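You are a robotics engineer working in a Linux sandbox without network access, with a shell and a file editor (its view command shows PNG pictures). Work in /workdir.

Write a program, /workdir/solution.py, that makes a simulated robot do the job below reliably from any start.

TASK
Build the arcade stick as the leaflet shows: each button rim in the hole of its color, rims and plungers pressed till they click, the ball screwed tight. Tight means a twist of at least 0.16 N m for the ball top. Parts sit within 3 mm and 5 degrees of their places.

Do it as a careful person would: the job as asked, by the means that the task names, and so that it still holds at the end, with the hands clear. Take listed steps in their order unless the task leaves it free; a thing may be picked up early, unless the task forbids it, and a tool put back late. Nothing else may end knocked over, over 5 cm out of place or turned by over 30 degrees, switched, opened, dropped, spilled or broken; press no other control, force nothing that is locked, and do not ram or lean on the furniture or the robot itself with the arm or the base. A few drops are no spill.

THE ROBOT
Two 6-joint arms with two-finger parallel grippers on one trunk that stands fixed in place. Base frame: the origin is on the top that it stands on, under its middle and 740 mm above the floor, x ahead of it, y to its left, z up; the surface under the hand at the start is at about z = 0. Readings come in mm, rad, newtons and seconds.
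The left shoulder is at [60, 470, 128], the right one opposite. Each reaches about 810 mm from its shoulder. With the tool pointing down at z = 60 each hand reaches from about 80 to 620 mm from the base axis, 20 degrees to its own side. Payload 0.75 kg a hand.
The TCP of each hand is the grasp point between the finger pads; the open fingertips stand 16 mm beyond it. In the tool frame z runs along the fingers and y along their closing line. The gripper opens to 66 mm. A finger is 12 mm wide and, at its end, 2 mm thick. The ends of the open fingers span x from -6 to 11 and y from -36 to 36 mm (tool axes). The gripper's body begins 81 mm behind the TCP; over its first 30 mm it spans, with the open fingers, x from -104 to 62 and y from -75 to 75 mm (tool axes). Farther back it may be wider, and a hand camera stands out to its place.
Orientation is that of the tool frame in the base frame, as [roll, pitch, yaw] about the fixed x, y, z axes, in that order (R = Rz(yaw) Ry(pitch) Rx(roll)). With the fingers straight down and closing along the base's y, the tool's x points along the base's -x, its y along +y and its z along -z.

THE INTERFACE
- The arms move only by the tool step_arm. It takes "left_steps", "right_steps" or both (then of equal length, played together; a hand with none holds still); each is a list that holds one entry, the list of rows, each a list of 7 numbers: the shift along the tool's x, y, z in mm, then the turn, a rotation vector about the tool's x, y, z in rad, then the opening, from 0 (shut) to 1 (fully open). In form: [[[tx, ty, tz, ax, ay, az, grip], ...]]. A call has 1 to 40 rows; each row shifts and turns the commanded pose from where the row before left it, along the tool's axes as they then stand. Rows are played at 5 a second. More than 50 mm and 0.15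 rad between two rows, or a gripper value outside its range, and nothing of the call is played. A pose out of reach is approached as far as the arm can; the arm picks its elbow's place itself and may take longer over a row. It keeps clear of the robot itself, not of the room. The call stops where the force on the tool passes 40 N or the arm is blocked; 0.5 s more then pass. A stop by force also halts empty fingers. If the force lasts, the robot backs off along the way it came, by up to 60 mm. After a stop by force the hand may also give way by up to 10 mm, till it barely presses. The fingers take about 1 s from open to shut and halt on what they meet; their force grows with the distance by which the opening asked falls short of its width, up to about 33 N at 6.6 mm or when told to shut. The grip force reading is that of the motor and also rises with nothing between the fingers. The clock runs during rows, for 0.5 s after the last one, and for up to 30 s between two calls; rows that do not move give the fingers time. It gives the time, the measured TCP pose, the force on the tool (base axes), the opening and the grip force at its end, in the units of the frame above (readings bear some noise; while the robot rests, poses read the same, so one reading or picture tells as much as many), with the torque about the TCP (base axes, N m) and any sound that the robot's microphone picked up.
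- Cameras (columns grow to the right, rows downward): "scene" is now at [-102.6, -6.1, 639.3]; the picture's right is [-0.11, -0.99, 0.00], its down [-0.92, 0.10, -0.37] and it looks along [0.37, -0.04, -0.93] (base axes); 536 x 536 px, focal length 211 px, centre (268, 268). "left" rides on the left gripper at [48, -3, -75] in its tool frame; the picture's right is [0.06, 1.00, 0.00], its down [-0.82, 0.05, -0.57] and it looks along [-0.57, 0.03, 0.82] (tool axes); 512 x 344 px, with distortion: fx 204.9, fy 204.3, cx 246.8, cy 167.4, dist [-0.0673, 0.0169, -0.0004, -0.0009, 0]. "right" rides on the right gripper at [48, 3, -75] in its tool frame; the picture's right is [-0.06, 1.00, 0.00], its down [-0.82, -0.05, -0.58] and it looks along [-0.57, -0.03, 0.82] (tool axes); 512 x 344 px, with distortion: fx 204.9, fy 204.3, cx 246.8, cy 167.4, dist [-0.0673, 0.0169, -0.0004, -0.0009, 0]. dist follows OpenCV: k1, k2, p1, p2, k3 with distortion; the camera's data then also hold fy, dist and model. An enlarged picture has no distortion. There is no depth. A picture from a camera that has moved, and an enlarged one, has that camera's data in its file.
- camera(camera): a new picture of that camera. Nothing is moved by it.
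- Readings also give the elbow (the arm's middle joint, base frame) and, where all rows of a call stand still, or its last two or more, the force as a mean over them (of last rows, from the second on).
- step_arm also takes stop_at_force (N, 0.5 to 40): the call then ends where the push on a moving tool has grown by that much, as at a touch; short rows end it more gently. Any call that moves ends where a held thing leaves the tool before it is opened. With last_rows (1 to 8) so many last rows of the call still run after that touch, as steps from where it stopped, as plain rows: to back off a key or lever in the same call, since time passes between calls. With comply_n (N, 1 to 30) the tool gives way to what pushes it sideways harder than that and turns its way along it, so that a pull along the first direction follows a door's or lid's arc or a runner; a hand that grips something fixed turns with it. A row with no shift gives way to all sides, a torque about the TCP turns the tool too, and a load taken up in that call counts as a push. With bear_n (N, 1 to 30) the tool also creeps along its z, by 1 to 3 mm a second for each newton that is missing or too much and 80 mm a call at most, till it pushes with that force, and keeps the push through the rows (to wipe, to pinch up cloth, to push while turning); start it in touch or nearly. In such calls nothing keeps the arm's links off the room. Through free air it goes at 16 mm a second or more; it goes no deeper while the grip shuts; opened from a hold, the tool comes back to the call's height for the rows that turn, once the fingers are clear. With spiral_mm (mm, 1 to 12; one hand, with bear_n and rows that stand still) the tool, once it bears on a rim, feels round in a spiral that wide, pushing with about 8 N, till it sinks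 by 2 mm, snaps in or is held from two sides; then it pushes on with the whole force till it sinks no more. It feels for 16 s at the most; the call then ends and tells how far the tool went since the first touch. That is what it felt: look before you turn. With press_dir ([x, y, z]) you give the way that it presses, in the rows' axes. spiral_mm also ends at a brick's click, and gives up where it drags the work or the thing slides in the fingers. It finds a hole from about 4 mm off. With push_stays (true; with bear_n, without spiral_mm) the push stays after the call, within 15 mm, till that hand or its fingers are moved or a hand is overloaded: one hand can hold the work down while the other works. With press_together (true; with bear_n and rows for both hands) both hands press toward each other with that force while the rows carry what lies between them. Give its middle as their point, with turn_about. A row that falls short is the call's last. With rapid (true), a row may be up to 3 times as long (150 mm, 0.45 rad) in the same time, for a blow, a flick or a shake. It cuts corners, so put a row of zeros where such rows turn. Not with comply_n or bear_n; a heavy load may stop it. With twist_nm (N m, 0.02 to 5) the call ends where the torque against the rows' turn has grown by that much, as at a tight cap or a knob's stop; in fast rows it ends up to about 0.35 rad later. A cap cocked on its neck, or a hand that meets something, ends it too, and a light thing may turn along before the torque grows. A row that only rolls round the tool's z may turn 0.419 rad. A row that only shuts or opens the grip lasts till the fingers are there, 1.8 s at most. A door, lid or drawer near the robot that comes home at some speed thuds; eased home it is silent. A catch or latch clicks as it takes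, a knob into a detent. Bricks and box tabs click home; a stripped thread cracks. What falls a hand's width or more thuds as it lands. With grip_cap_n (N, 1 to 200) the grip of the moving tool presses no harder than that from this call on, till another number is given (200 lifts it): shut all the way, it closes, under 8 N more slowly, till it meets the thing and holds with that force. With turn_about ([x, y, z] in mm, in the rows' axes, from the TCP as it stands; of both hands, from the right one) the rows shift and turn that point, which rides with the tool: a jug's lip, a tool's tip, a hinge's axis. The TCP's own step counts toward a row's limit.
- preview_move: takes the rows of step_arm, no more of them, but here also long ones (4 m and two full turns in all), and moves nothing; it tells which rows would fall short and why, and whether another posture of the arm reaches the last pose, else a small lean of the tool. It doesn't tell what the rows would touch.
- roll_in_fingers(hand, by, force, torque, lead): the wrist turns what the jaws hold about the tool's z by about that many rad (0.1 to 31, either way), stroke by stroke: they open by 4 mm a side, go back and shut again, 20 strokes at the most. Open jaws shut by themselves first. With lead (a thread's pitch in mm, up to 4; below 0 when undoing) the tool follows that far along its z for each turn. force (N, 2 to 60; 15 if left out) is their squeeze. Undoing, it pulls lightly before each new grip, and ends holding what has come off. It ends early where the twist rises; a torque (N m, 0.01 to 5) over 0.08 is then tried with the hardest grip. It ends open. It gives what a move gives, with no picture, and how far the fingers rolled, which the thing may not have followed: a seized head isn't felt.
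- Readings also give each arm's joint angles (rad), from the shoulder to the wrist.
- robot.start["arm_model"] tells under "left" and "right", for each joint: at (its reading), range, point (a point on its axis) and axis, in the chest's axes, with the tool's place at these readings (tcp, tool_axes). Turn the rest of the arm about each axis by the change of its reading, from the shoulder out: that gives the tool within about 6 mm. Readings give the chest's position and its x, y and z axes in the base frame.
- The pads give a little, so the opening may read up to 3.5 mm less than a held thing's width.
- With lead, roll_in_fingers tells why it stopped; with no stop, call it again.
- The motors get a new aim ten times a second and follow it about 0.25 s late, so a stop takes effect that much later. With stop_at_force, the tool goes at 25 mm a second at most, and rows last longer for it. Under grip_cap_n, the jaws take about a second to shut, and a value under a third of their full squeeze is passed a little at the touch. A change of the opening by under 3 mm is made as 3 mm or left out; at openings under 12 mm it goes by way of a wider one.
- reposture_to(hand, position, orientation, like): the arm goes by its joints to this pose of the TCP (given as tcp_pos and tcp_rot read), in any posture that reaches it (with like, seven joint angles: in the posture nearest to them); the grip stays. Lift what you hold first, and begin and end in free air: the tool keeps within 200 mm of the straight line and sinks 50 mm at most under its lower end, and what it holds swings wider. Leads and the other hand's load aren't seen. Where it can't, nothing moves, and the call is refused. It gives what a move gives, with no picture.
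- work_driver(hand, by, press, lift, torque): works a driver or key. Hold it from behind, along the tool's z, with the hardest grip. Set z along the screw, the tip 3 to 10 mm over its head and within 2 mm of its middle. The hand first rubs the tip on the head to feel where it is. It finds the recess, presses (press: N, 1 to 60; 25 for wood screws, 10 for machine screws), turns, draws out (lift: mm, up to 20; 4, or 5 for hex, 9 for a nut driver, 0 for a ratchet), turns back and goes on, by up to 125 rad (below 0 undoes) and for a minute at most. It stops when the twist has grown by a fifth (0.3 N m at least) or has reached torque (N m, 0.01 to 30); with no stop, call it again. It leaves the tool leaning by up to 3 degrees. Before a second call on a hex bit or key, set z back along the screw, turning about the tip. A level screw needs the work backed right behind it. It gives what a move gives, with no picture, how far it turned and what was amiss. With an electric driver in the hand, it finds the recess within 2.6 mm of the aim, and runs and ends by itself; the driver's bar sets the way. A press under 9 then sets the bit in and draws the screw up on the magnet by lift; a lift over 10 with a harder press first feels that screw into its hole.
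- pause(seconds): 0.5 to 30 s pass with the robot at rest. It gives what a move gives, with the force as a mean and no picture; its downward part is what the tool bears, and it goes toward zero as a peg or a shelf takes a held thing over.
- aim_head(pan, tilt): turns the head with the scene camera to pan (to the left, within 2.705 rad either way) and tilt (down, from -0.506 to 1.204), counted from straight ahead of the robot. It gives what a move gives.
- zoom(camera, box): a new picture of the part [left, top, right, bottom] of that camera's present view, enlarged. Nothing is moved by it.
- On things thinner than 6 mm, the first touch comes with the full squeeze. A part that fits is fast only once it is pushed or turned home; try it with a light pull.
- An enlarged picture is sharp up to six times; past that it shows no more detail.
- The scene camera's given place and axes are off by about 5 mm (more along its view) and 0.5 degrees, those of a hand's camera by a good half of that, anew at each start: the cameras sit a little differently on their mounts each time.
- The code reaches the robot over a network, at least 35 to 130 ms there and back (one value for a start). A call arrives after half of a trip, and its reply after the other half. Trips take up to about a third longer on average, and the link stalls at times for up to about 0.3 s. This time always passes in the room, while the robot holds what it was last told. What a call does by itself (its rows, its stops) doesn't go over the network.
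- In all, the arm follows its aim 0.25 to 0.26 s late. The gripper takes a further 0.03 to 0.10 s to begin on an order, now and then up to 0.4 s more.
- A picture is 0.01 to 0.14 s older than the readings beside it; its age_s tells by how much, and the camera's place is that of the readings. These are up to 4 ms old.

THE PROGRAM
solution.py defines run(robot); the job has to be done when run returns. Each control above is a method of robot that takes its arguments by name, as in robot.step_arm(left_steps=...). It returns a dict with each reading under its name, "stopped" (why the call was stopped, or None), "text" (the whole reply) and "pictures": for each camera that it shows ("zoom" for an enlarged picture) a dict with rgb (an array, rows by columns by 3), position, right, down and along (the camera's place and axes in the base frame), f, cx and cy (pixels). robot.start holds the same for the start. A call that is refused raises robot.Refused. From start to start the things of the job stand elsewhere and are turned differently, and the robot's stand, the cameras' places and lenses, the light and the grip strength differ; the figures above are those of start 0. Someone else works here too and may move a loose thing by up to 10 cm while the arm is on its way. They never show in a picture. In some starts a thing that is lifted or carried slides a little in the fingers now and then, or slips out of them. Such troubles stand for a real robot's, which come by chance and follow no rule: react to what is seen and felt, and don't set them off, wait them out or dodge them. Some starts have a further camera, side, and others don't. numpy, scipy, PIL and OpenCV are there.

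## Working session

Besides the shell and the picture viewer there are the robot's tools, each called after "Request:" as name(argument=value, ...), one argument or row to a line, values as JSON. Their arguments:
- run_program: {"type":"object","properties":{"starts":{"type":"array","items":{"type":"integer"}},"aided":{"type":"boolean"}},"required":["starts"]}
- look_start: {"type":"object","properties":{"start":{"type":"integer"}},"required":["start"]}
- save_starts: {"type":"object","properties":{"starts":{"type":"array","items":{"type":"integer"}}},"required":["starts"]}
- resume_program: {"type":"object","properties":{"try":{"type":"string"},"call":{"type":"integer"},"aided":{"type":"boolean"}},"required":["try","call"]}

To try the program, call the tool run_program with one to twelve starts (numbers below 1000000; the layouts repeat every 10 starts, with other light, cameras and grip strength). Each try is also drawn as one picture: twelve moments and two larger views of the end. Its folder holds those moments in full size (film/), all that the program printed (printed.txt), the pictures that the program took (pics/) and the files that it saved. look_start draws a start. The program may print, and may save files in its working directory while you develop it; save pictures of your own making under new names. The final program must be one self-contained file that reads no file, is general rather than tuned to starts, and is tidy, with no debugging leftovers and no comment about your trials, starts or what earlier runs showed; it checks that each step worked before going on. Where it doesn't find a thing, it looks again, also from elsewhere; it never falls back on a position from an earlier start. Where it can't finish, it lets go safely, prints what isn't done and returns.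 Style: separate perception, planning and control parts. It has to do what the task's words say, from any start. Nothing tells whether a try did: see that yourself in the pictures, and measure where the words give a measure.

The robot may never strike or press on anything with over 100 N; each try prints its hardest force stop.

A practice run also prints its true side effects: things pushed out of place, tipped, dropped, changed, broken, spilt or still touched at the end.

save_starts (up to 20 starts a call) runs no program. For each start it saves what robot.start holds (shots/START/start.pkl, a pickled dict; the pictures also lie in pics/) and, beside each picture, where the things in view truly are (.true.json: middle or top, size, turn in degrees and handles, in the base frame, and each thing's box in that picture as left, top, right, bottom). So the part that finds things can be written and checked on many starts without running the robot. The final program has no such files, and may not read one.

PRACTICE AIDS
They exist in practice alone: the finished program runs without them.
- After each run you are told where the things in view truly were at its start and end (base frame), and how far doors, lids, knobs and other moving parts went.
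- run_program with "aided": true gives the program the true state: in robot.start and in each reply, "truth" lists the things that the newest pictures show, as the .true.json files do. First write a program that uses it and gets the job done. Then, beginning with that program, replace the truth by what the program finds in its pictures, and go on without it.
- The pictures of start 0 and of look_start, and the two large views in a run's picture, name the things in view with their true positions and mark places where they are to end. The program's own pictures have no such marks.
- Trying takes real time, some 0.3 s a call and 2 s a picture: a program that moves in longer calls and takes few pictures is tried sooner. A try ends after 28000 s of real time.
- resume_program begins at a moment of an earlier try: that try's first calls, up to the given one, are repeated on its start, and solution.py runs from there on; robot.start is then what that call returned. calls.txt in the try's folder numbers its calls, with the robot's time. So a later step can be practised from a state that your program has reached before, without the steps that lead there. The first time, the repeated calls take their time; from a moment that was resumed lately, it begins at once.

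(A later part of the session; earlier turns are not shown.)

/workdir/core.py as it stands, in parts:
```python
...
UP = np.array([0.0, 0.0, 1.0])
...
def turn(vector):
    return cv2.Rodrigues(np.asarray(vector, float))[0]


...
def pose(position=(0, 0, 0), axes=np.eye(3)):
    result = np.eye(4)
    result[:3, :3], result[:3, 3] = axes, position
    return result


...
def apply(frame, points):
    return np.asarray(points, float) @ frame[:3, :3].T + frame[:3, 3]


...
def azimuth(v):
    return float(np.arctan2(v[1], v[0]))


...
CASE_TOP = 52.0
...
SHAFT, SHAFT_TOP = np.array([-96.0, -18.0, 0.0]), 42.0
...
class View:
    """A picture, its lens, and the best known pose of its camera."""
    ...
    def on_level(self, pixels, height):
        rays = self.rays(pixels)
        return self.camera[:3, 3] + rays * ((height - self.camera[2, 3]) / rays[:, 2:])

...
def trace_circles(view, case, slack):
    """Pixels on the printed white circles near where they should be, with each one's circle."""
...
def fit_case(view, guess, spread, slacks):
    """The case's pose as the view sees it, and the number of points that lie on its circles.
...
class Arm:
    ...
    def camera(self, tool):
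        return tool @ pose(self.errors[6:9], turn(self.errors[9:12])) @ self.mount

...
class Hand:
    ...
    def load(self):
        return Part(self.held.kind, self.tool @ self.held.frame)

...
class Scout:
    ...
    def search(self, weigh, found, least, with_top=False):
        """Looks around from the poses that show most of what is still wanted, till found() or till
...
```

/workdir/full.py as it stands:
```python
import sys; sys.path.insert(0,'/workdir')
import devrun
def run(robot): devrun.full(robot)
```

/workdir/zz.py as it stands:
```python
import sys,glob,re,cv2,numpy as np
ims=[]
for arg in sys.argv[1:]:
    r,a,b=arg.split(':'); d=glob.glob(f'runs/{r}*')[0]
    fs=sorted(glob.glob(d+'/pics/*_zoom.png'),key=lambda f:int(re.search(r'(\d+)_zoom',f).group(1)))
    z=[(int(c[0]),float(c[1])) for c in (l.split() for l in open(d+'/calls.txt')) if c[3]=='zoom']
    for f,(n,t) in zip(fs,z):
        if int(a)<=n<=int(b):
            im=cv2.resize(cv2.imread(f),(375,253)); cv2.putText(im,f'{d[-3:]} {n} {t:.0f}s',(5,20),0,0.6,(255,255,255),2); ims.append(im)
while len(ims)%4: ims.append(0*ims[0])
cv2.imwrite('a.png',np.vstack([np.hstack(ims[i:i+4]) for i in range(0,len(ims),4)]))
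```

View /workdir/a.png

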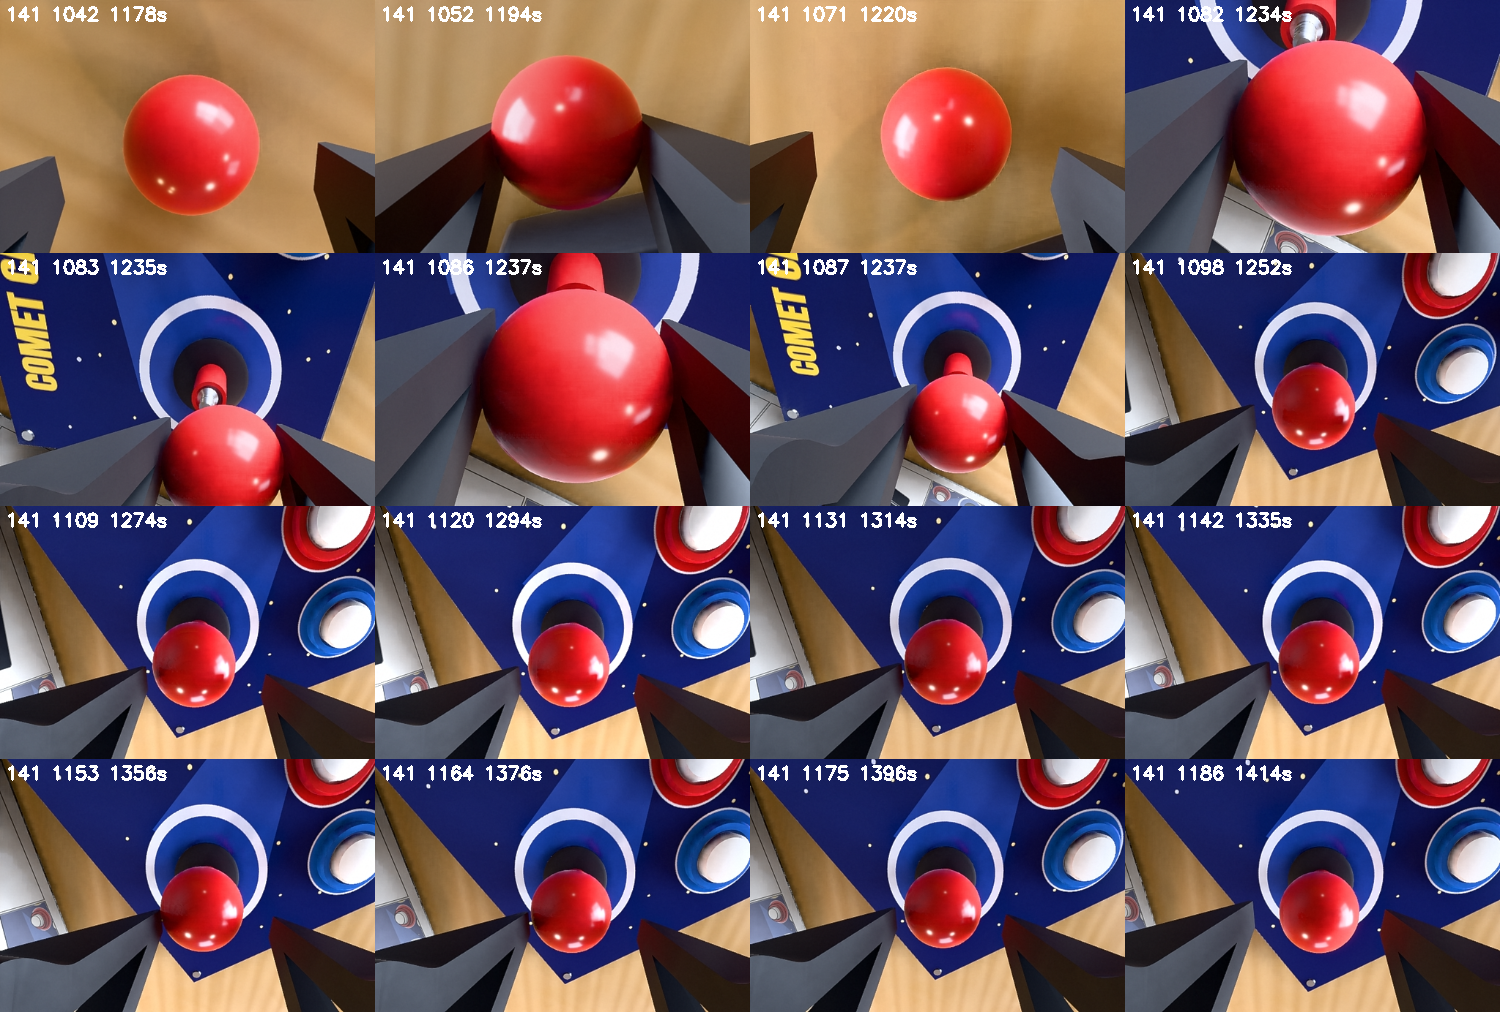

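```bash
cd /workdir && cat runs/041_start141/pics/$(ls runs/041_start141/pics | grep zoom.json | sort -n | tail -1); echo; cat mk.py; sed -n 80,140p devrun.py; cat summ.py
```

```text
{"position": [317.6, 72.4, 214.2], "right": [-0.9996, -0.0165, -0.0247], "down": [-0.0274, 0.8378, 0.5454], "along": [0.0118, 0.5458, -0.8378], "f": 377.5, "cx": 264.8, "cy": 279.2, "age_s": 0.043}
import sys
# mk.py state steps
open('/workdir/solution.py','w').write(f'''import sys; sys.path.insert(0,'/workdir')
from devrun import *
STATE='{sys.argv[1]}'; WHICH={sys.argv[2]}
def run(robot):
    r=begin(robot,int(STATE.split('/')[-1][:-4]))
    try:
        job=loadjob('/workdir/'+STATE)
        for k in WHICH:
            job.do(STEPS[k])
    except Exception: traceback.print_exc(file=sys.stdout)
''')
    wrapf(Scout,'move',lambda r,s,h,g:print(f' [{ROB[0].n}] t={ROB[0].t:.0f}/{time.time()-T0:.0f} move',h.side,g[:3,3],'off',difference(h.tool,g)*DEG))
    wrapf(Hand,'creep',lambda r,h,g,touching=False:print(f'   [{ROB[0].n}] creep{"T"*int(touching)} z={g[2,3]:.1f}',difference(h.tool,g)*DEG,'trim',np.degrees(h.trim[:3]),'F',h.force))
class P(pickle.Pickler):
    def persistent_id(s,o):
        if isinstance(o,R): return 'robot'
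        if isinstance(o,Kind): return 'K%d'%KINDS.index(o)
        if isinstance(o,Step): return 'S%d'%STEPS.index(o)
class U(pickle.Unpickler):
    def persistent_load(s,i): return ROB[0] if i=='robot' else (KINDS if i[0]=='K' else STEPS)[int(i[1:])]
def save(job,tag):
    os.makedirs('st',exist_ok=True); P(open(f'st/{ROB[0].n}.pkl','wb')).dump(job); print('SAVED',tag,'at call',ROB[0].n)
def loadjob(f):
    o=U(open(f,'rb')).load()
    if isinstance(o,Scout): job=Job.__new__(Job); job.robot=ROB[0]; job.scout=o; job.last_seen=np.zeros(3); o=job
    o.__dict__.setdefault('placed_by',None); o.__dict__.setdefault('snaps',0); o.__dict__.setdefault('presses',0); o.bench.__dict__.setdefault('useless',[])
    for h in o.scout.hands:
        h.note(h.reply); h.arm.__dict__.setdefault('shunned',[])
        if not hasattr(h,'ways'): del h.lead; h.ways=np.zeros(6); h.trim=np.zeros(6)
    return o
def loadview(f):
    d,ps=pickle.load(open(f,'rb')); v=View.__new__(View); v.__dict__.update(d); v.rgb=v.rgb.astype(np.float32); v.__dict__.setdefault("case",None)
    return v,*[p and Part([k for k in KINDS if k.name==p[0]][0],p[1]) for p in ps]
def begin(robot,n=0):
    sys.stdout=open('out.txt','w',buffering=1); ROB[0]=R(robot,n); hook(); return ROB[0]
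def bmap(b,f='map.png'):
    im=np.dstack([b.covered*160,b.bare*160,(b.clutter().map>0)*200]).astype(np.uint8)
    im[b.room().map>0]//=2; im[b.room().map>0]+=80
    cv2.imwrite(f,im[100:475,50:750][::-1,::-1])
def full(robot):
    r=begin(robot,0)
    try: core.run(r)
    except Exception: traceback.print_exc(file=sys.stdout)
    print('END',r.n,r.t,time.time()-T0)
import sys,re,glob,os
dirs=[x for a in sys.argv[1:] for x in sorted(glob.glob(f'/workdir/runs/{a}*'))]
for d in dirs:
    L=open(f'{d}/out.txt').read().split('\n')
    out=[]; done=0; n=0; stop=False
    for l in L:
        m=re.search(r'\[(\d+)\]',l[:12])
        if m: n=int(m.group(1))
        if l.endswith(': done'): done+=1; continue
        if l.startswith('Stopped'): stop=True; out.append((done,n,l[:80])); continue
        if stop and l.startswith('  ') and not l.startswith(('  [','   [')): continue
        if l.startswith("== "):
            if 'via' in l: out.append((done,n,'via '+l.split('from')[0].split(' ',3)[3]))
            continue
        if l.startswith(('SAVED',' [','   [','   held','  cal','MISSING []')) or re.match(r'\s+\[\d+\] (identify|case|see_|PLACED|camera|recognize)',l) or 'heard: snap' in l and 'stopped' not in l or 'torque grew' in l or not l: continue
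        l=re.sub(r'^\s*\[\d+\] ','',l); l=re.sub(r'step_arm: stopped in row \d+ ','',l); l=re.sub(r'\(the readings are from.*','',l)
        out.append((done,n,l[:130]))
    print('=====',os.path.basename(d),'done',done)
    last=None;k=0
    for dn,n,l in out+[(0,0,None)]:
        if l==last: k+=1; continue
        if k: print('      x',k+1)
        k=0; last=l
        if l: print(f'({dn}) [{n}]',l)
```

```bash
cd /workdir && ls runs | tr '\n' ' '; grep -n "roll\|grip_ball\| case " runs/03[0-6]_start*1/printed.txt | tail -60 | cut -c1-200
```

```text
002_start1 003_start0 004_start3 004_start5 005_start0 006_start0 007_start15 007_start2 007_start4 008_start4 009_start0 009_start2 009_start4 010_start0 011_start0 012_start20 012_start21 012_start22 012_start23 012_start24 012_start25 012_start27 012_start28 012_start29 012_start6 014_start0 014_start1 014_start3 014_start6 015_start0 016_start0 017_start0 018_start0 019_start0 020_start0 021_start0 022_start6 023_start6 024_start6 025_start6 026_start6 027_start0 028_start101 028_start102 029_start103 029_start104 029_start105 029_start106 029_start107 029_start108 029_start109 029_start110 029_start111 029_start112 030_start113 030_start114 030_start115 030_start116 030_start117 030_start118 030_start119 030_start120 030_start121 030_start122 031_start0 032_start120 033_start120 034_start120 035_start120 036_start120 037_start123 037_start124 037_start125 037_start126 037_start127 037_start128 037_start129 037_start130 037_start131 037_start132 038_start132 039_start113 039_start114 039_start115 039_start118 040_start113 040_start114 040_start115 040_start118 041_start133 041_start134 041_start135 041_start136 041_start137 041_start138 041_start139 041_start140 041_start141 041_start142 
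```

```bash
cd /workdir && cat > t_drift.py <<'E'
import sys,glob,re,json,cv2,numpy as np
from core import *
np.set_printoptions(suppress=True,precision=1,linewidth=170)
for d in [x for a in sys.argv[1:] for x in sorted(glob.glob(f'runs/{a}*'))]:
    fs=sorted(glob.glob(d+'/pics/*_zoom.png'),key=lambda f:int(re.search(r'(\d+)_zoom',f).group(1)))
    z=[(int(c[0]),float(c[1])) for c in (l.split() for l in open(d+'/calls.txt')) if c[3]=='zoom']
    out=[]; case=None
    for f,(n,t) in list(zip(fs,z))[::-1][:24]:
        p=json.load(open(f[:-4]+'.json')); p['rgb']=cv2.imread(f)[:,:,::-1]; v=View(p)
        if case is None:
            mid=v.on_level(v.size/2,CASE_TOP)[0]
            best=(0,None)
            for yaw in np.radians(np.arange(0,360,6)):
              for dx in (-8,0,8):
                for dy in (-8,0,8):
                  ax=turn(UP*yaw); g=pose(mid+[dx,dy,0]-ax@SHAFT,ax)
                  px,_=trace_circles(v,g,4.5)
                  if len(px)>best[0]: best=(len(px),g)
            case,c=fit_case(v,best[1],(6,6,6,.03,.03,.06),(6,5,4,3,2,1)); cam0=v.camera
        if np.abs(v.camera[:3,:3]-cam0[:3,:3]).max()>0.3: break
        case,c=fit_case(v,case,(5,5,1.5,.008,.008,.03),(6,4.5,3,2,1))
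        out.append((n,c,apply(case,SHAFT)[:2],np.degrees(azimuth(case[:3,0]))))
    out=out[::-1]
    print(d,len(out),'strokes; shaft',out[-1][2]-out[0][2],round(out[-1][3]-out[0][3],1),'counts',min(o[1] for o in out), 'steps',[(b[2]-a[2]).round(1).tolist() for a,b in zip(out,out[1:])],flush=True)
E
timeout 560 python3 t_drift.py 041 037
```

```text
runs/041_start133 12 strokes; shaft [-0.7  0.7] 0.0 counts 131 steps [[-0.5, -0.1], [0.0, -0.3], [0.4, 0.8], [-0.0, 0.3], [-0.1, -0.1], [-0.2, -0.1], [0.3, 0.2], [0.4, -0.3], [-0.5, 0.2], [0.0, 0.3], [-0.5, -0.3]]
runs/041_start134 9 strokes; shaft [ 2.5 -1.7] 2.0 counts 58 steps [[0.2, 0.0], [1.8, -0.8], [-0.7, -0.2], [0.4, 0.1], [0.8, -0.7], [-0.3, -0.5], [-0.1, 0.1], [0.5, 0.2]]
runs/041_start135 9 strokes; shaft [0.1 0.2] -0.3 counts 58 steps [[0.2, 0.0], [-0.2, -0.1], [-0.2, -0.1], [-0.0, 0.1], [-0.2, 0.2], [0.0, -0.4], [0.2, 0.0], [0.4, 0.3]]
runs/041_start136 9 strokes; shaft [-0.2  0.5] 0.0 counts 68 steps [[0.0, -0.0], [0.0, 0.3], [-0.2, 0.9], [-0.3, -0.2], [-0.1, -0.3], [0.3, -0.1], [-0.2, 0.2], [0.2, -0.3]]
runs/041_start137 9 strokes; shaft [7.7 1.5] -1.9 counts 68 steps [[2.2, 0.8], [0.4, -0.3], [0.7, 0.4], [0.5, -0.0], [1.2, 0.4], [1.8, 0.1], [0.6, 0.1], [0.3, 0.1]]
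runs/041_start138 9 strokes; shaft [-6.7 -4.2] -2.1 counts 125 steps [[-0.1, -0.6], [-0.5, 0.1], [-0.8, -0.4], [-2.1, -1.3], [-1.4, -0.3], [-0.2, 0.1], [-1.9, -0.7], [0.1, -1.0]]
runs/041_start139 9 strokes; shaft [ 0.5 -0.2] -2.0 counts 56 steps [[0.0, -0.4], [-0.0, 0.1], [0.1, -0.0], [0.4, -0.1], [-0.3, 0.2], [0.5, 0.2], [0.3, -0.2], [-0.5, 0.0]]
runs/041_start140 9 strokes; shaft [-7.7 -3. ] 1.8 counts 77 steps [[-0.5, -0.4], [-0.2, 0.1], [-2.8, -1.2], [-2.7, -1.2], [-0.7, -0.5], [-0.0, 0.2], [-0.1, -0.1], [-0.6, 0.1]]
runs/041_start141 9 strokes; shaft [-18.   26.8] 8.1 counts 114 steps [[-2.0, 3.4], [-1.3, 3.5], [-2.7, 3.2], [-1.7, 2.8], [-4.5, 4.5], [-2.4, 4.4], [-1.5, 1.9], [-1.9, 3.1]]
runs/041_start142 9 strokes; shaft [ 0.3 -0. ] 5.6 counts 56 steps [[-0.1, 0.2], [-0.1, -0.4], [-0.0, 0.1], [0.2, -0.2], [-0.2, 0.4], [-0.0, -0.1], [-0.1, 0.2], [0.6, -0.1]]
runs/037_start123 15 strokes; shaft [-0.3  0.2] 0.1 counts 56 steps [[0.1, 0.3], [0.5, -0.1], [-0.2, -0.1], [0.5, 0.0], [-0.7, -0.0], [0.6, 0.0], [-0.1, 0.1], [-0.2, -0.2], [0.1, 0.1], [-0.1, -0.1], [-0.1, -0.0], [0.2, 0.1], [-0.3, -0.1], [-0.7, 0.1]]
runs/037_start124 9 strokes; shaft [-1.4 -0.4] 0.3 counts 97 steps [[-0.4, 0.1], [0.1, -0.1], [-0.2, -0.1], [0.4, 0.2], [-0.7, -0.4], [-0.5, -0.2], [0.1, 0.3], [-0.2, -0.2]]
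runs/037_start125 9 strokes; shaft [1.2 0.2] -2.5 counts 59 steps [[-0.1, -0.1], [-0.0, -0.2], [0.1, 0.0], [-0.2, 0.1], [0.0, -0.2], [0.4, 0.3], [1.1, -0.1], [-0.1, 0.4]]
runs/037_start126 9 strokes; shaft [-0.3 -1.9] 0.3 counts 71 steps [[0.3, -0.8], [-0.5, -0.3], [0.1, -0.4], [0.1, -0.6], [-0.2, -0.7], [-0.2, 0.8], [0.0, -0.9], [0.0, 0.9]]
runs/037_start127 9 strokes; shaft [2.5 0.4] -0.7 counts 57 steps [[0.4, 0.4], [-0.0, -0.1], [0.6, -0.2], [0.4, 0.7], [-0.1, -0.1], [-0.1, -0.3], [1.0, 0.5], [0.3, -0.5]]
runs/037_start128 9 strokes; shaft [ 0.8 -0.1] -0.0 counts 119 steps [[0.0, -0.3], [0.3, 0.0], [-0.3, 0.2], [-0.3, -0.1], [0.3, 0.2], [-0.3, 0.0], [0.1, 0.2], [1.0, -0.3]]
runs/037_start129 9 strokes; shaft [-0.8 -0. ] 1.7 counts 56 steps [[-0.4, 0.3], [-0.0, -0.3], [0.3, 0.2], [0.0, 0.2], [-0.5, -0.2], [0.2, 0.4], [-0.1, -0.1], [-0.3, -0.5]]
runs/037_start130 11 strokes; shaft [-0.2  0.9] -0.1 counts 117 steps [[-0.0, 0.5], [-0.2, -0.2], [0.4, 0.4], [-0.2, -0.1], [0.2, 0.6], [0.0, -0.0], [0.2, -0.1], [0.1, -0.1], [0.1, 0.2], [-0.8, -0.2]]
runs/037_start131 9 strokes; shaft [ 1.4 -1. ] -0.3 counts 116 steps [[0.4, -0.1], [0.1, -0.0], [-0.3, 0.5], [0.3, -0.2], [-0.3, 0.1], [0.1, 0.2], [0.0, -0.3], [1.1, -1.0]]
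runs/037_start132 9 strokes; shaft [0.1 0.2] 0.3 counts 58 steps [[0.4, -0.0], [-0.4, 0.2], [0.2, 0.1], [-0.2, 0.1], [0.2, -0.4], [-0.2, 0.1], [0.0, 0.1], [0.2, -0.1]]
```

```bash
cd /workdir && awk '$4=="camera"{print}' runs/041_start137/calls.txt; awk '$4=="zoom" && $1>1080{printf "%s:%s ", $1,$2}' runs/041_start137/calls.txt; python3 zz.py 041_start137:1100:1290
```

```text
1 0.1 s camera
40 53.5 s camera
109 149.9 s camera
1199 1412.1 s camera
1098:1276.0 1108:1290.2 1126:1316.1 1137:1328.5 1138:1328.6 1141:1330.8 1142:1330.9 1158:1344.8 1167:1357.7 1180:1386.8 1181:1386.9 1184:1389.6 1185:1389.7 1193:1398.5 1203:1417.6 1207:1423.2 1213:1431.4 1214:1431.7 1221:1440.0 1232:1455.6 1233:1455.8 1236:1458.0 1237:1458.1 1253:1471.9 1262:1485.4 1272:1497.6 1291:1524.3 1302:1541.4 1303:1541.6 1306:1543.8 1307:1544.0 1319:1562.1 1330:1580.5 1341:1599.0 1352:1619.3 1363:1636.8 1374:1655.9 1385:1674.4 1396:1696.1 1407:1713.8 
```

View /workdir/a.png

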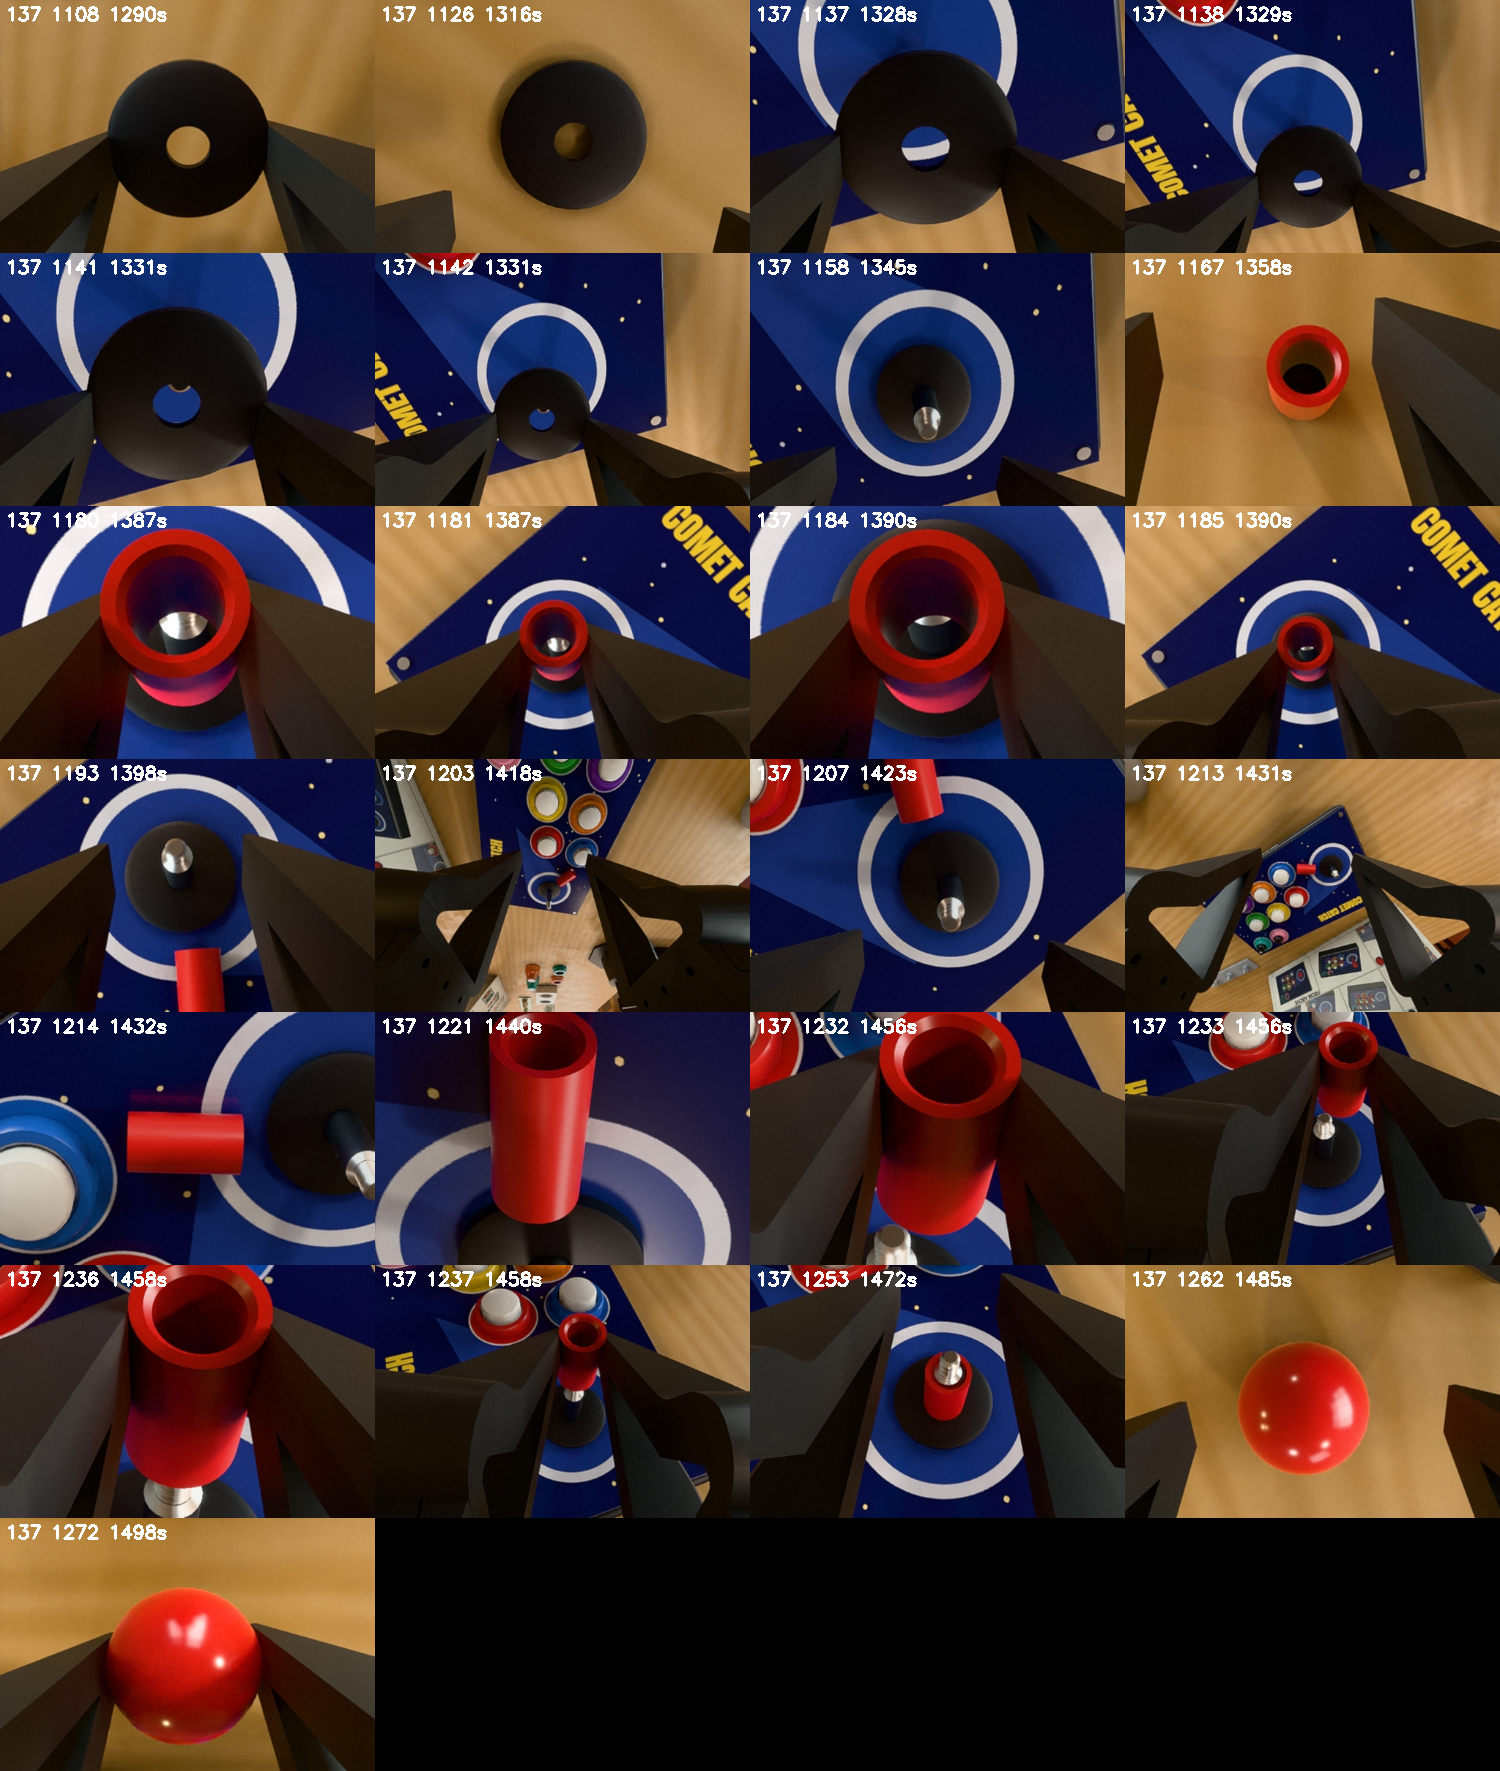

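```bash
cd /workdir && sed -n 1176,1196p runs/041_start137/calls.txt; sed -n 1236,1253p runs/041_start137/calls.txt | tr '\n' ';'; cat > solution.py <<'E'
def run(robot):
    s=robot.start
    print(s['text'][:1500]); print('STOPPED',s.get('stopped'))
    for t in s.get('truth') or []:
        if 'sleeve' in str(t): print(t)
E
```

```text
1176 1375.0 s step_arm
1177 1383.6 s step_arm
1178 1385.4 s step_arm
1179 1386.7 s step_arm
1180 1386.8 s zoom
1181 1386.9 s zoom
1182 1388.2 s step_arm
1183 1389.5 s step_arm
1184 1389.6 s zoom
1185 1389.7 s zoom
1186 1390.9 s step_arm
1187 1392.1 s step_arm
1188 1393.3 s step_arm
1189 1394.3 s step_arm
1190 1395.3 s step_arm
1191 1396.4 s step_arm
1192 1398.4 s step_arm
1193 1398.5 s zoom
1194 1399.5 s step_arm
1195 1400.5 s step_arm
1196 1400.7 s preview_move
1236 1458.0 s zoom;1237 1458.1 s zoom;1238 1459.1 s step_arm;1239 1459.9 s step_arm;1240 1460.7 s step_arm;1241 1461.5 s step_arm;1242 1462.3 s step_arm;1243 1463.1 s step_arm;1244 1463.9 s step_arm;1245 1464.8 s step_arm;1246 1465.6 s step_arm;1247 1466.4 s step_arm;1248 1467.2 s step_arm;1249 1468.0 s step_arm;1250 1468.8 s step_arm;1251 1469.8 s step_arm;1252 1471.8 s step_arm;1253 1471.9 s zoom;
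```

Request:
resume_program(
  try="041_start137",
  call=1188,
  aided=true,
)

```text
start 137: the program ran to its end; ended at 1393 s after 0 calls; force stops 0; side effects: wa sleeve is still touched; picture: runs/042_start137/film.png
truly, at the start (base frame, mm): arcade stick case middle [280.0, 0.0, 47.0], turned -97.0 degrees; dust cover middle [432.0, -224.0, 15.0], turned -99.0 degrees; shaft sleeve middle [525.0, -288.0, 14.0], turned 21.0 degrees; red button rim middle [154.0, 226.0, 12.0], turned -145.0 degrees; yellow button rim middle [426.0, 266.0, 12.0], turned 106.0 degrees; green button rim middle [264.0, 286.0, 12.0], turned 37.0 degrees; blue button rim middle [366.0, 247.0, 12.0], turned -67.0 degrees; orange button rim middle [406.0, 408.0, 12.0], turned 101.0 degrees; purple button rim middle [554.0, 268.0, 12.0], turned 74.0 degrees; pink button rim middle [429.0, -18.0, 12.0], turned -63.0 degrees; teal button rim middle [456.0, 166.0, 12.0], turned -89.0 degrees; white plunger middle [87.0, -105.0, 11.0], turned 1.0 degrees; white plunger middle [157.0, -242.0, 11.0], turned -80.0 degrees; white plunger middle [130.0, -80.0, 11.0], turned 168.0 degrees; white plunger middle [307.0, -227.0, 11.0], turned -131.0 degrees; white plunger middle [275.0, -351.0, 11.0], turned -81.0 degrees
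truly, at the end (base frame, mm): arcade stick case middle [326.0, 61.0, 47.0], turned -98.0 degrees; dust cover middle [320.0, 154.0, 54.0], turned -47.0 degrees; shaft sleeve middle [315.0, 146.0, 98.0], turned -22.0 degrees; red button rim middle [328.0, 73.0, 48.0], turned -101.0 degrees; yellow button rim middle [331.0, 24.0, 48.0], turned -179.0 degrees; green button rim middle [320.0, -23.0, 48.0], turned 125.0 degrees; blue button rim middle [279.0, 84.0, 48.0], turned -66.0 degrees; orange button rim middle [282.0, 35.0, 48.0], turned 42.0 degrees; purple button rim middle [271.0, -12.0, 48.0], turned -19.0 degrees; teal button rim middle [369.0, -63.0, 48.0], turned -122.0 degrees; white plunger middle [279.0, 84.0, 56.0], turned -173.0 degrees; white plunger middle [320.0, -23.0, 56.0], turned 133.0 degrees; white plunger middle [271.0, -12.0, 56.0], turned -148.0 degrees; ball top middle [159.0, -354.0, 16.0], turned -49.0 degrees; orange bottle hood middle [360.0, 600.0, 24.0], turned -90.0 degrees; teal bottle collar middle [255.0, 600.0, 10.0], turned -90.0 degrees
time: 1393.3
left_tcp_pos: [351.8, 478.0, 201.7]
left_tcp_rot: [3.096, -0.003, 3.087]
left_ft_force: [-0.5, 0.6, -0.8]
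left_ft_torque: [0.01, -0.01, 0.06]
left_gripper_width: 46.2
left_grip_force: 0.2
left_joint angles: [0.003, -0.216, 0.0, 1.895, -0.045, 1.464, -0.047]
left_elbow: [53.9, 469.9, 434.0]
right_tcp_pos: [311.4, 133.9, 110.3]
right_tcp_rot: [-3.072, -0.627, 0.696]
right_ft_force: [-6.6, -4.2, 18.5]
right_ft_torque: [-0.5, 0.24, -0.18]
right_gripper_width: 13.0
right_grip_force: 32.9
right_joint angles: [1.253, 0.747, 0.0, 0.942, -0.326, 0.894, -2.477]
right_elbow: [137.1, -235.1, 306.9]
right joints allow a turn about the tool's z of: [5.411, -0.524]
chest position: [-0.1, -0.0, 128.1]
chest axes: [[1.0, 0.0, 0.0002], [0.0, 1.0, 0.0001], [-0.0002, -0.0001, 1.0]]
head pan, tilt: [-0.024, 0.941]
STOPPED None
{'name': 'shaft sleeve', 'centre': [315.0, 146.0, 98.0], 'size': [15.0, 15.0, 28.0], 'yaw': -22.0, 'tilt': 3, 'foot_top_z': [84.0, 113.0]}
```

```bash
cd /workdir && cp full.py solution.py
```

```text
(no output)
```

Request:
run_program(
  starts=[137,141,135],
)

```text
start 137: the program ran to its end; ended at 1438 s after 1238 calls; force stops 0; side effects: none; picture: runs/043_start137/film.png
truly, at the start (base frame, mm): arcade stick case middle [280.0, 0.0, 47.0], turned -97.0 degrees; dust cover middle [432.0, -224.0, 15.0], turned -99.0 degrees; shaft sleeve middle [525.0, -288.0, 14.0], turned 21.0 degrees; red button rim middle [154.0, 226.0, 12.0], turned -145.0 degrees; yellow button rim middle [426.0, 266.0, 12.0], turned 106.0 degrees; green button rim middle [264.0, 286.0, 12.0], turned 37.0 degrees; blue button rim middle [366.0, 247.0, 12.0], turned -67.0 degrees; orange button rim middle [406.0, 408.0, 12.0], turned 101.0 degrees; purple button rim middle [554.0, 268.0, 12.0], turned 74.0 degrees; pink button rim middle [429.0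, -18.0, 12.0], turned -63.0 degrees; teal button rim middle [456.0, 166.0, 12.0], turned -89.0 degrees; white plunger middle [87.0, -105.0, 11.0], turned 1.0 degrees; white plunger middle [157.0, -242.0, 11.0], turned -80.0 degrees; white plunger middle [130.0, -80.0, 11.0], turned 168.0 degrees; white plunger middle [307.0, -227.0, 11.0], turned -131.0 degrees; white plunger middle [275.0, -351.0, 11.0], turned -81.0 degrees
truly, at the end (base frame, mm): arcade stick case middle [280.0, 2.0, 47.0], turned -97.0 degrees; dust cover middle [271.0, 95.0, 54.0], turned 52.0 degrees; red button rim middle [281.0, 14.0, 48.0], turned -69.0 degrees; yellow button rim middle [285.0, -35.0, 48.0], turned 48.0 degrees; green button rim middle [275.0, -82.0, 48.0], turned 128.0 degrees; blue button rim middle [232.0, 24.0, 48.0], turned -105.0 degrees; orange button rim middle [236.0, -25.0, 48.0], turned 26.0 degrees; purple button rim middle [226.0, -72.0, 48.0], turned 18.0 degrees; pink button rim middle [330.0, -77.0, 48.0], turned -50.0 degrees; teal button rim middle [325.0, -121.0, 48.0], turned -106.0 degrees; white plunger middle [232.0, 24.0, 56.0], turned -73.0 degrees; white plunger middle [226.0, -72.0, 56.0], turned -80.0 degrees; white plunger middle [236.0, -25.0, 56.0], turned 152.0 degrees; white plunger middle [275.0, -82.0, 56.0], turned -121.0 degrees; white plunger middle [285.0, -35.0, 56.0], turned -50.0 degrees; white plunger middle [281.0, 14.0, 56.0], turned -170.0 degrees

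start 141: the program ran to its end; ended at 1490 s after 1295 calls; force stops 0; side effects: none; picture: runs/043_start141/film.png
truly, at the start (base frame, mm): arcade stick case middle [266.0, 38.0, 47.0], turned -153.0 degrees; dust cover middle [382.0, -157.0, 15.0], turned -90.0 degrees; shaft sleeve middle [122.0, -137.0, 14.0], turned -7.0 degrees; red button rim middle [39.0, 306.0, 12.0], turned 122.0 degrees; yellow button rim middle [317.0, 407.0, 12.0], turned 5.0 degrees; green button rim middle [325.0, 347.0, 12.0], turned -160.0 degrees; blue button rim middle [205.0, 245.0, 12.0], turned 155.0 degrees; orange button rim middle [247.0, 339.0, 12.0], turned 71.0 degrees; purple button rim middle [128.0, 263.0, 12.0], turned -92.0 degrees; pink button rim middle [165.0, 361.0, 12.0], turned 72.0 degrees; teal button rim middle [285.0, 254.0, 12.0], turned 3.0 degrees; white plunger middle [445.0, -376.0, 11.0], turned 60.0 degrees; white plunger middle [584.0, -210.0, 11.0], turned 163.0 degrees; white plunger middle [289.0, -296.0, 11.0], turned 146.0 degrees; white plunger middle [263.0, -388.0, 11.0], turned 166.0 degrees; white plunger middle [467.0, -197.0, 11.0], turned -44.0 degrees
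truly, at the end (base frame, mm): arcade stick case middle [265.0, 39.0, 47.0], turned -153.0 degrees; dust cover middle [338.0, 99.0, 54.0], turned -136.0 degrees; shaft sleeve middle [337.0, 99.0, 69.0], turned 22.0 degrees; red button rim middle [276.0, 45.0, 48.0], turned 78.0 degrees; yellow button rim middle [238.0, 14.0, 48.0], turned 65.0 degrees; green button rim middle [194.0, -5.0, 48.0], turned 155.0 degrees; blue button rim middle [257.0, 91.0, 48.0], turned 141.0 degrees; orange button rim middle [219.0, 60.0, 48.0], turned 43.0 degrees; purple button rim middle [174.0, 41.0, 48.0], turned -91.0 degrees; pink button rim middle [229.0, -47.0, 48.0], turned -180.0 degrees; teal button rim middle [190.0, -68.0, 48.0], turned 77.0 degrees; white plunger middle [174.0, 41.0, 56.0], turned -16.0 degrees; white plunger middle [257.0, 91.0, 56.0], turned -149.0 degrees; white plunger middle [276.0, 45.0, 56.0], turned 113.0 degrees; white plunger middle [194.0, -5.0, 56.0], turned -153.0 degrees; white plunger middle [219.0, 60.0, 56.0], turned -42.0 degrees

start 135: the program ran to its end; ended at 1413 s after 1204 calls; force stops 0; side effects: none; picture: runs/043_start135/film.png
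truly, at the start (base frame, mm): arcade stick case middle [325.0, -8.0, 47.0], turned -91.0 degrees; dust cover middle [398.0, -237.0, 15.0], turned -90.0 degrees; shaft sleeve middle [347.0, -268.0, 14.0], turned 177.0 degrees; red button rim middle [184.0, 3.0, 12.0], turned -44.0 degrees; yellow button rim middle [104.0, 202.0, 12.0], turned -166.0 degrees; green button rim middle [369.0, 240.0, 12.0], turned 55.0 degrees; blue button rim middle [214.0, 410.0, 12.0], turned 84.0 degrees; orange button rim middle [459.0, 293.0, 12.0], turned -37.0 degrees; purple button rim middle [451.0, 421.0, 12.0], turned -123.0 degrees; pink button rim middle [231.0, 317.0, 12.0], turned 85.0 degrees; teal button rim middle [164.0, 184.0, 12.0], turned 156.0 degrees; white plunger middle [340.0, -455.0, 11.0], turned 5.0 degrees; white plunger middle [542.0, -276.0, 11.0], turned 47.0 degrees; white plunger middle [78.0, -51.0, 11.0], turned -15.0 degrees; white plunger middle [245.0, -240.0, 11.0], turned 35.0 degrees; white plunger middle [411.0, -471.0, 11.0], turned -126.0 degrees
truly, at the end (base frame, mm): arcade stick case middle [324.0, -6.0, 47.0], turned -91.0 degrees; dust cover middle [305.0, 86.0, 54.0], turned -89.0 degrees; red button rim middle [324.0, 6.0, 48.0], turned -27.0 degrees; yellow button rim middle [333.0, -42.0, 48.0], turned 129.0 degrees; green button rim middle [329.0, -90.0, 48.0], turned 131.0 degrees; blue button rim middle [274.0, 11.0, 48.0], turned 158.0 degrees; orange button rim middle [283.0, -37.0, 48.0], turned -94.0 degrees; purple button rim middle [279.0, -85.0, 48.0], turned -9.0 degrees; pink button rim middle [383.0, -78.0, 48.0], turned -21.0 degrees; white plunger middle [329.0, -90.0, 56.0], turned 52.0 degrees; white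 plunger middle [279.0, -85.0, 56.0], turned 76.0 degrees; white plunger middle [283.0, -37.0, 56.0], turned -31.0 degrees; white plunger middle [324.0, 6.0, 56.0], turned 80.0 degrees; white plunger middle [333.0, -42.0, 56.0], turned 67.0 degrees; white plunger middle [274.0, 11.0, 56.0], turned 174.0 degrees; ball top middle [305.0, 86.0, 100.0], turned -79.0 degrees
```

```bash
cd /workdir; python3 summ.py 043; awk '$1<125{printf "%s:%s ", $1,substr($4,1,4)}' runs/041_start137/calls.txt; ls runs/041_start137/pics | head -30; ls runs/043_start137/st; grep "  cal" runs/043_start137/out.txt
```

```text
===== 043_start135 done 19
(18) [1040] via ball on the shaft 
(19) [1204] END 1204 1412.8 1505.2663707733154
===== 043_start137 done 19
(8) [563] via black plunger in the teal rim 
(9) [640] via black plunger in the pink rim 
(18) [1077] via ball on the shaft 
(19) [1238] END 1238 1438.1 1539.2563405036926
===== 043_start141 done 19
(16) [1039] (right hand): the held thing left the tool; the commanded pose is now the measured one heard: thud | stopped in row 13 (right hand
(16) [1039] dust cover on the shaft: the right hand did not get to its goal
(18) [1131] via ball on the shaft 
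(19) [1295] END 1295 1490.4 1606.6436882019043
1:came 2:repo 3:prev 4:step 5:repo 6:prev 7:step 8:step 9:zoom 10:prev 11:step 12:step 13:zoom 14:prev 15:step 16:step 17:zoom 18:prev 19:step 20:step 21:zoom 22:prev 23:step 24:step 25:zoom 26:prev 27:step 28:step 29:zoom 30:prev 31:step 32:step 33:zoom 34:prev 35:step 36:step 37:zoom 38:prev 39:step 40:came 41:prev 42:step 43:step 44:zoom 45:prev 46:step 47:step 48:zoom 49:prev 50:step 51:step 52:zoom 53:prev 54:step 55:step 56:zoom 57:prev 58:step 59:step 60:zoom 61:prev 62:step 63:step 64:zoom 65:prev 66:step 67:step 68:zoom 69:prev 70:step 71:step 72:zoom 73:prev 74:step 75:prev 76:step 77:step 78:zoom 79:prev 80:step 81:step 82:zoom 83:prev 84:step 85:step 86:zoom 87:prev 88:step 89:step 90:zoom 91:prev 92:step 93:step 94:zoom 95:prev 96:step 97:step 98:zoom 99:prev 100:step 101:step 102:zoom 103:prev 104:step 105:step 106:zoom 107:prev 108:step 109:came 110:prev 111:step 112:step 113:zoom 114:zoom 115:zoom 116:zoom 117:zoom 118:zoom 119:prev 120:step 121:step 122:zoom 123:zoom 124:zoom 000_left.json
000_left.png
000_right.json
000_right.png
000_scene.json
000_scene.png
000_side.json
000_side.png
001_scene.json
001_scene.png
011_zoom.json
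011_zoom.png
016_zoom.json
016_zoom.png
020_zoom.json
020_zoom.png
025_zoom.json
025_zoom.png
029_zoom.json
029_zoom.png
034_zoom.json
034_zoom.png
039_zoom.json
039_zoom.png
043_zoom.json
043_zoom.png
047_scene.json
047_scene.png
052_zoom.json
052_zoom.png
1038.pkl
1074.pkl
1234.pkl
153.pkl
205.pkl
253.pkl
305.pkl
355.pkl
407.pkl
460.pkl
511.pkl
558.pkl
637.pkl
711.pkl
761.pkl
809.pkl
853.pkl
903.pkl
948.pkl
999.pkl
  cal [0.06, 0.11, 0.08, 0.09, 0.11, 0.08, 0.07] [ 0.  -0.2 -0.  -2.4 -0.2 -2.9] [-0.6 -1.8 -2.2] [3.8 2.3 0.3] [-0.01, 0.04]
  cal [0.06, 0.13, 0.07, 0.1, 0.1, 0.08, 0.08, 0.08] [ 0.  -0.2 -0.  -2.4 -0.2 -2.8] [-0.6 -1.7 -2.2] [3.6 2.3 0.3] [-0.05, 0.04]
  cal [0.09, 0.11, 0.08, 0.07, 0.08, 0.06, 0.09] [-0.1  0.7 -0.6 -2.3  0.2 -2.3] [-3.5 -0.5  5.8] [-10.5   2.9  -0.7] [-0.1, -0.15]
  cal [0.12, 0.09, 0.08, 0.08, 0.08, 0.06, 0.12, 0.15] [-0.1  0.6 -0.7 -2.3  0.2 -2.3] [-3.4 -0.5  5.7] [-10.2   2.8  -0.7] [-0.16, -0.13]
```

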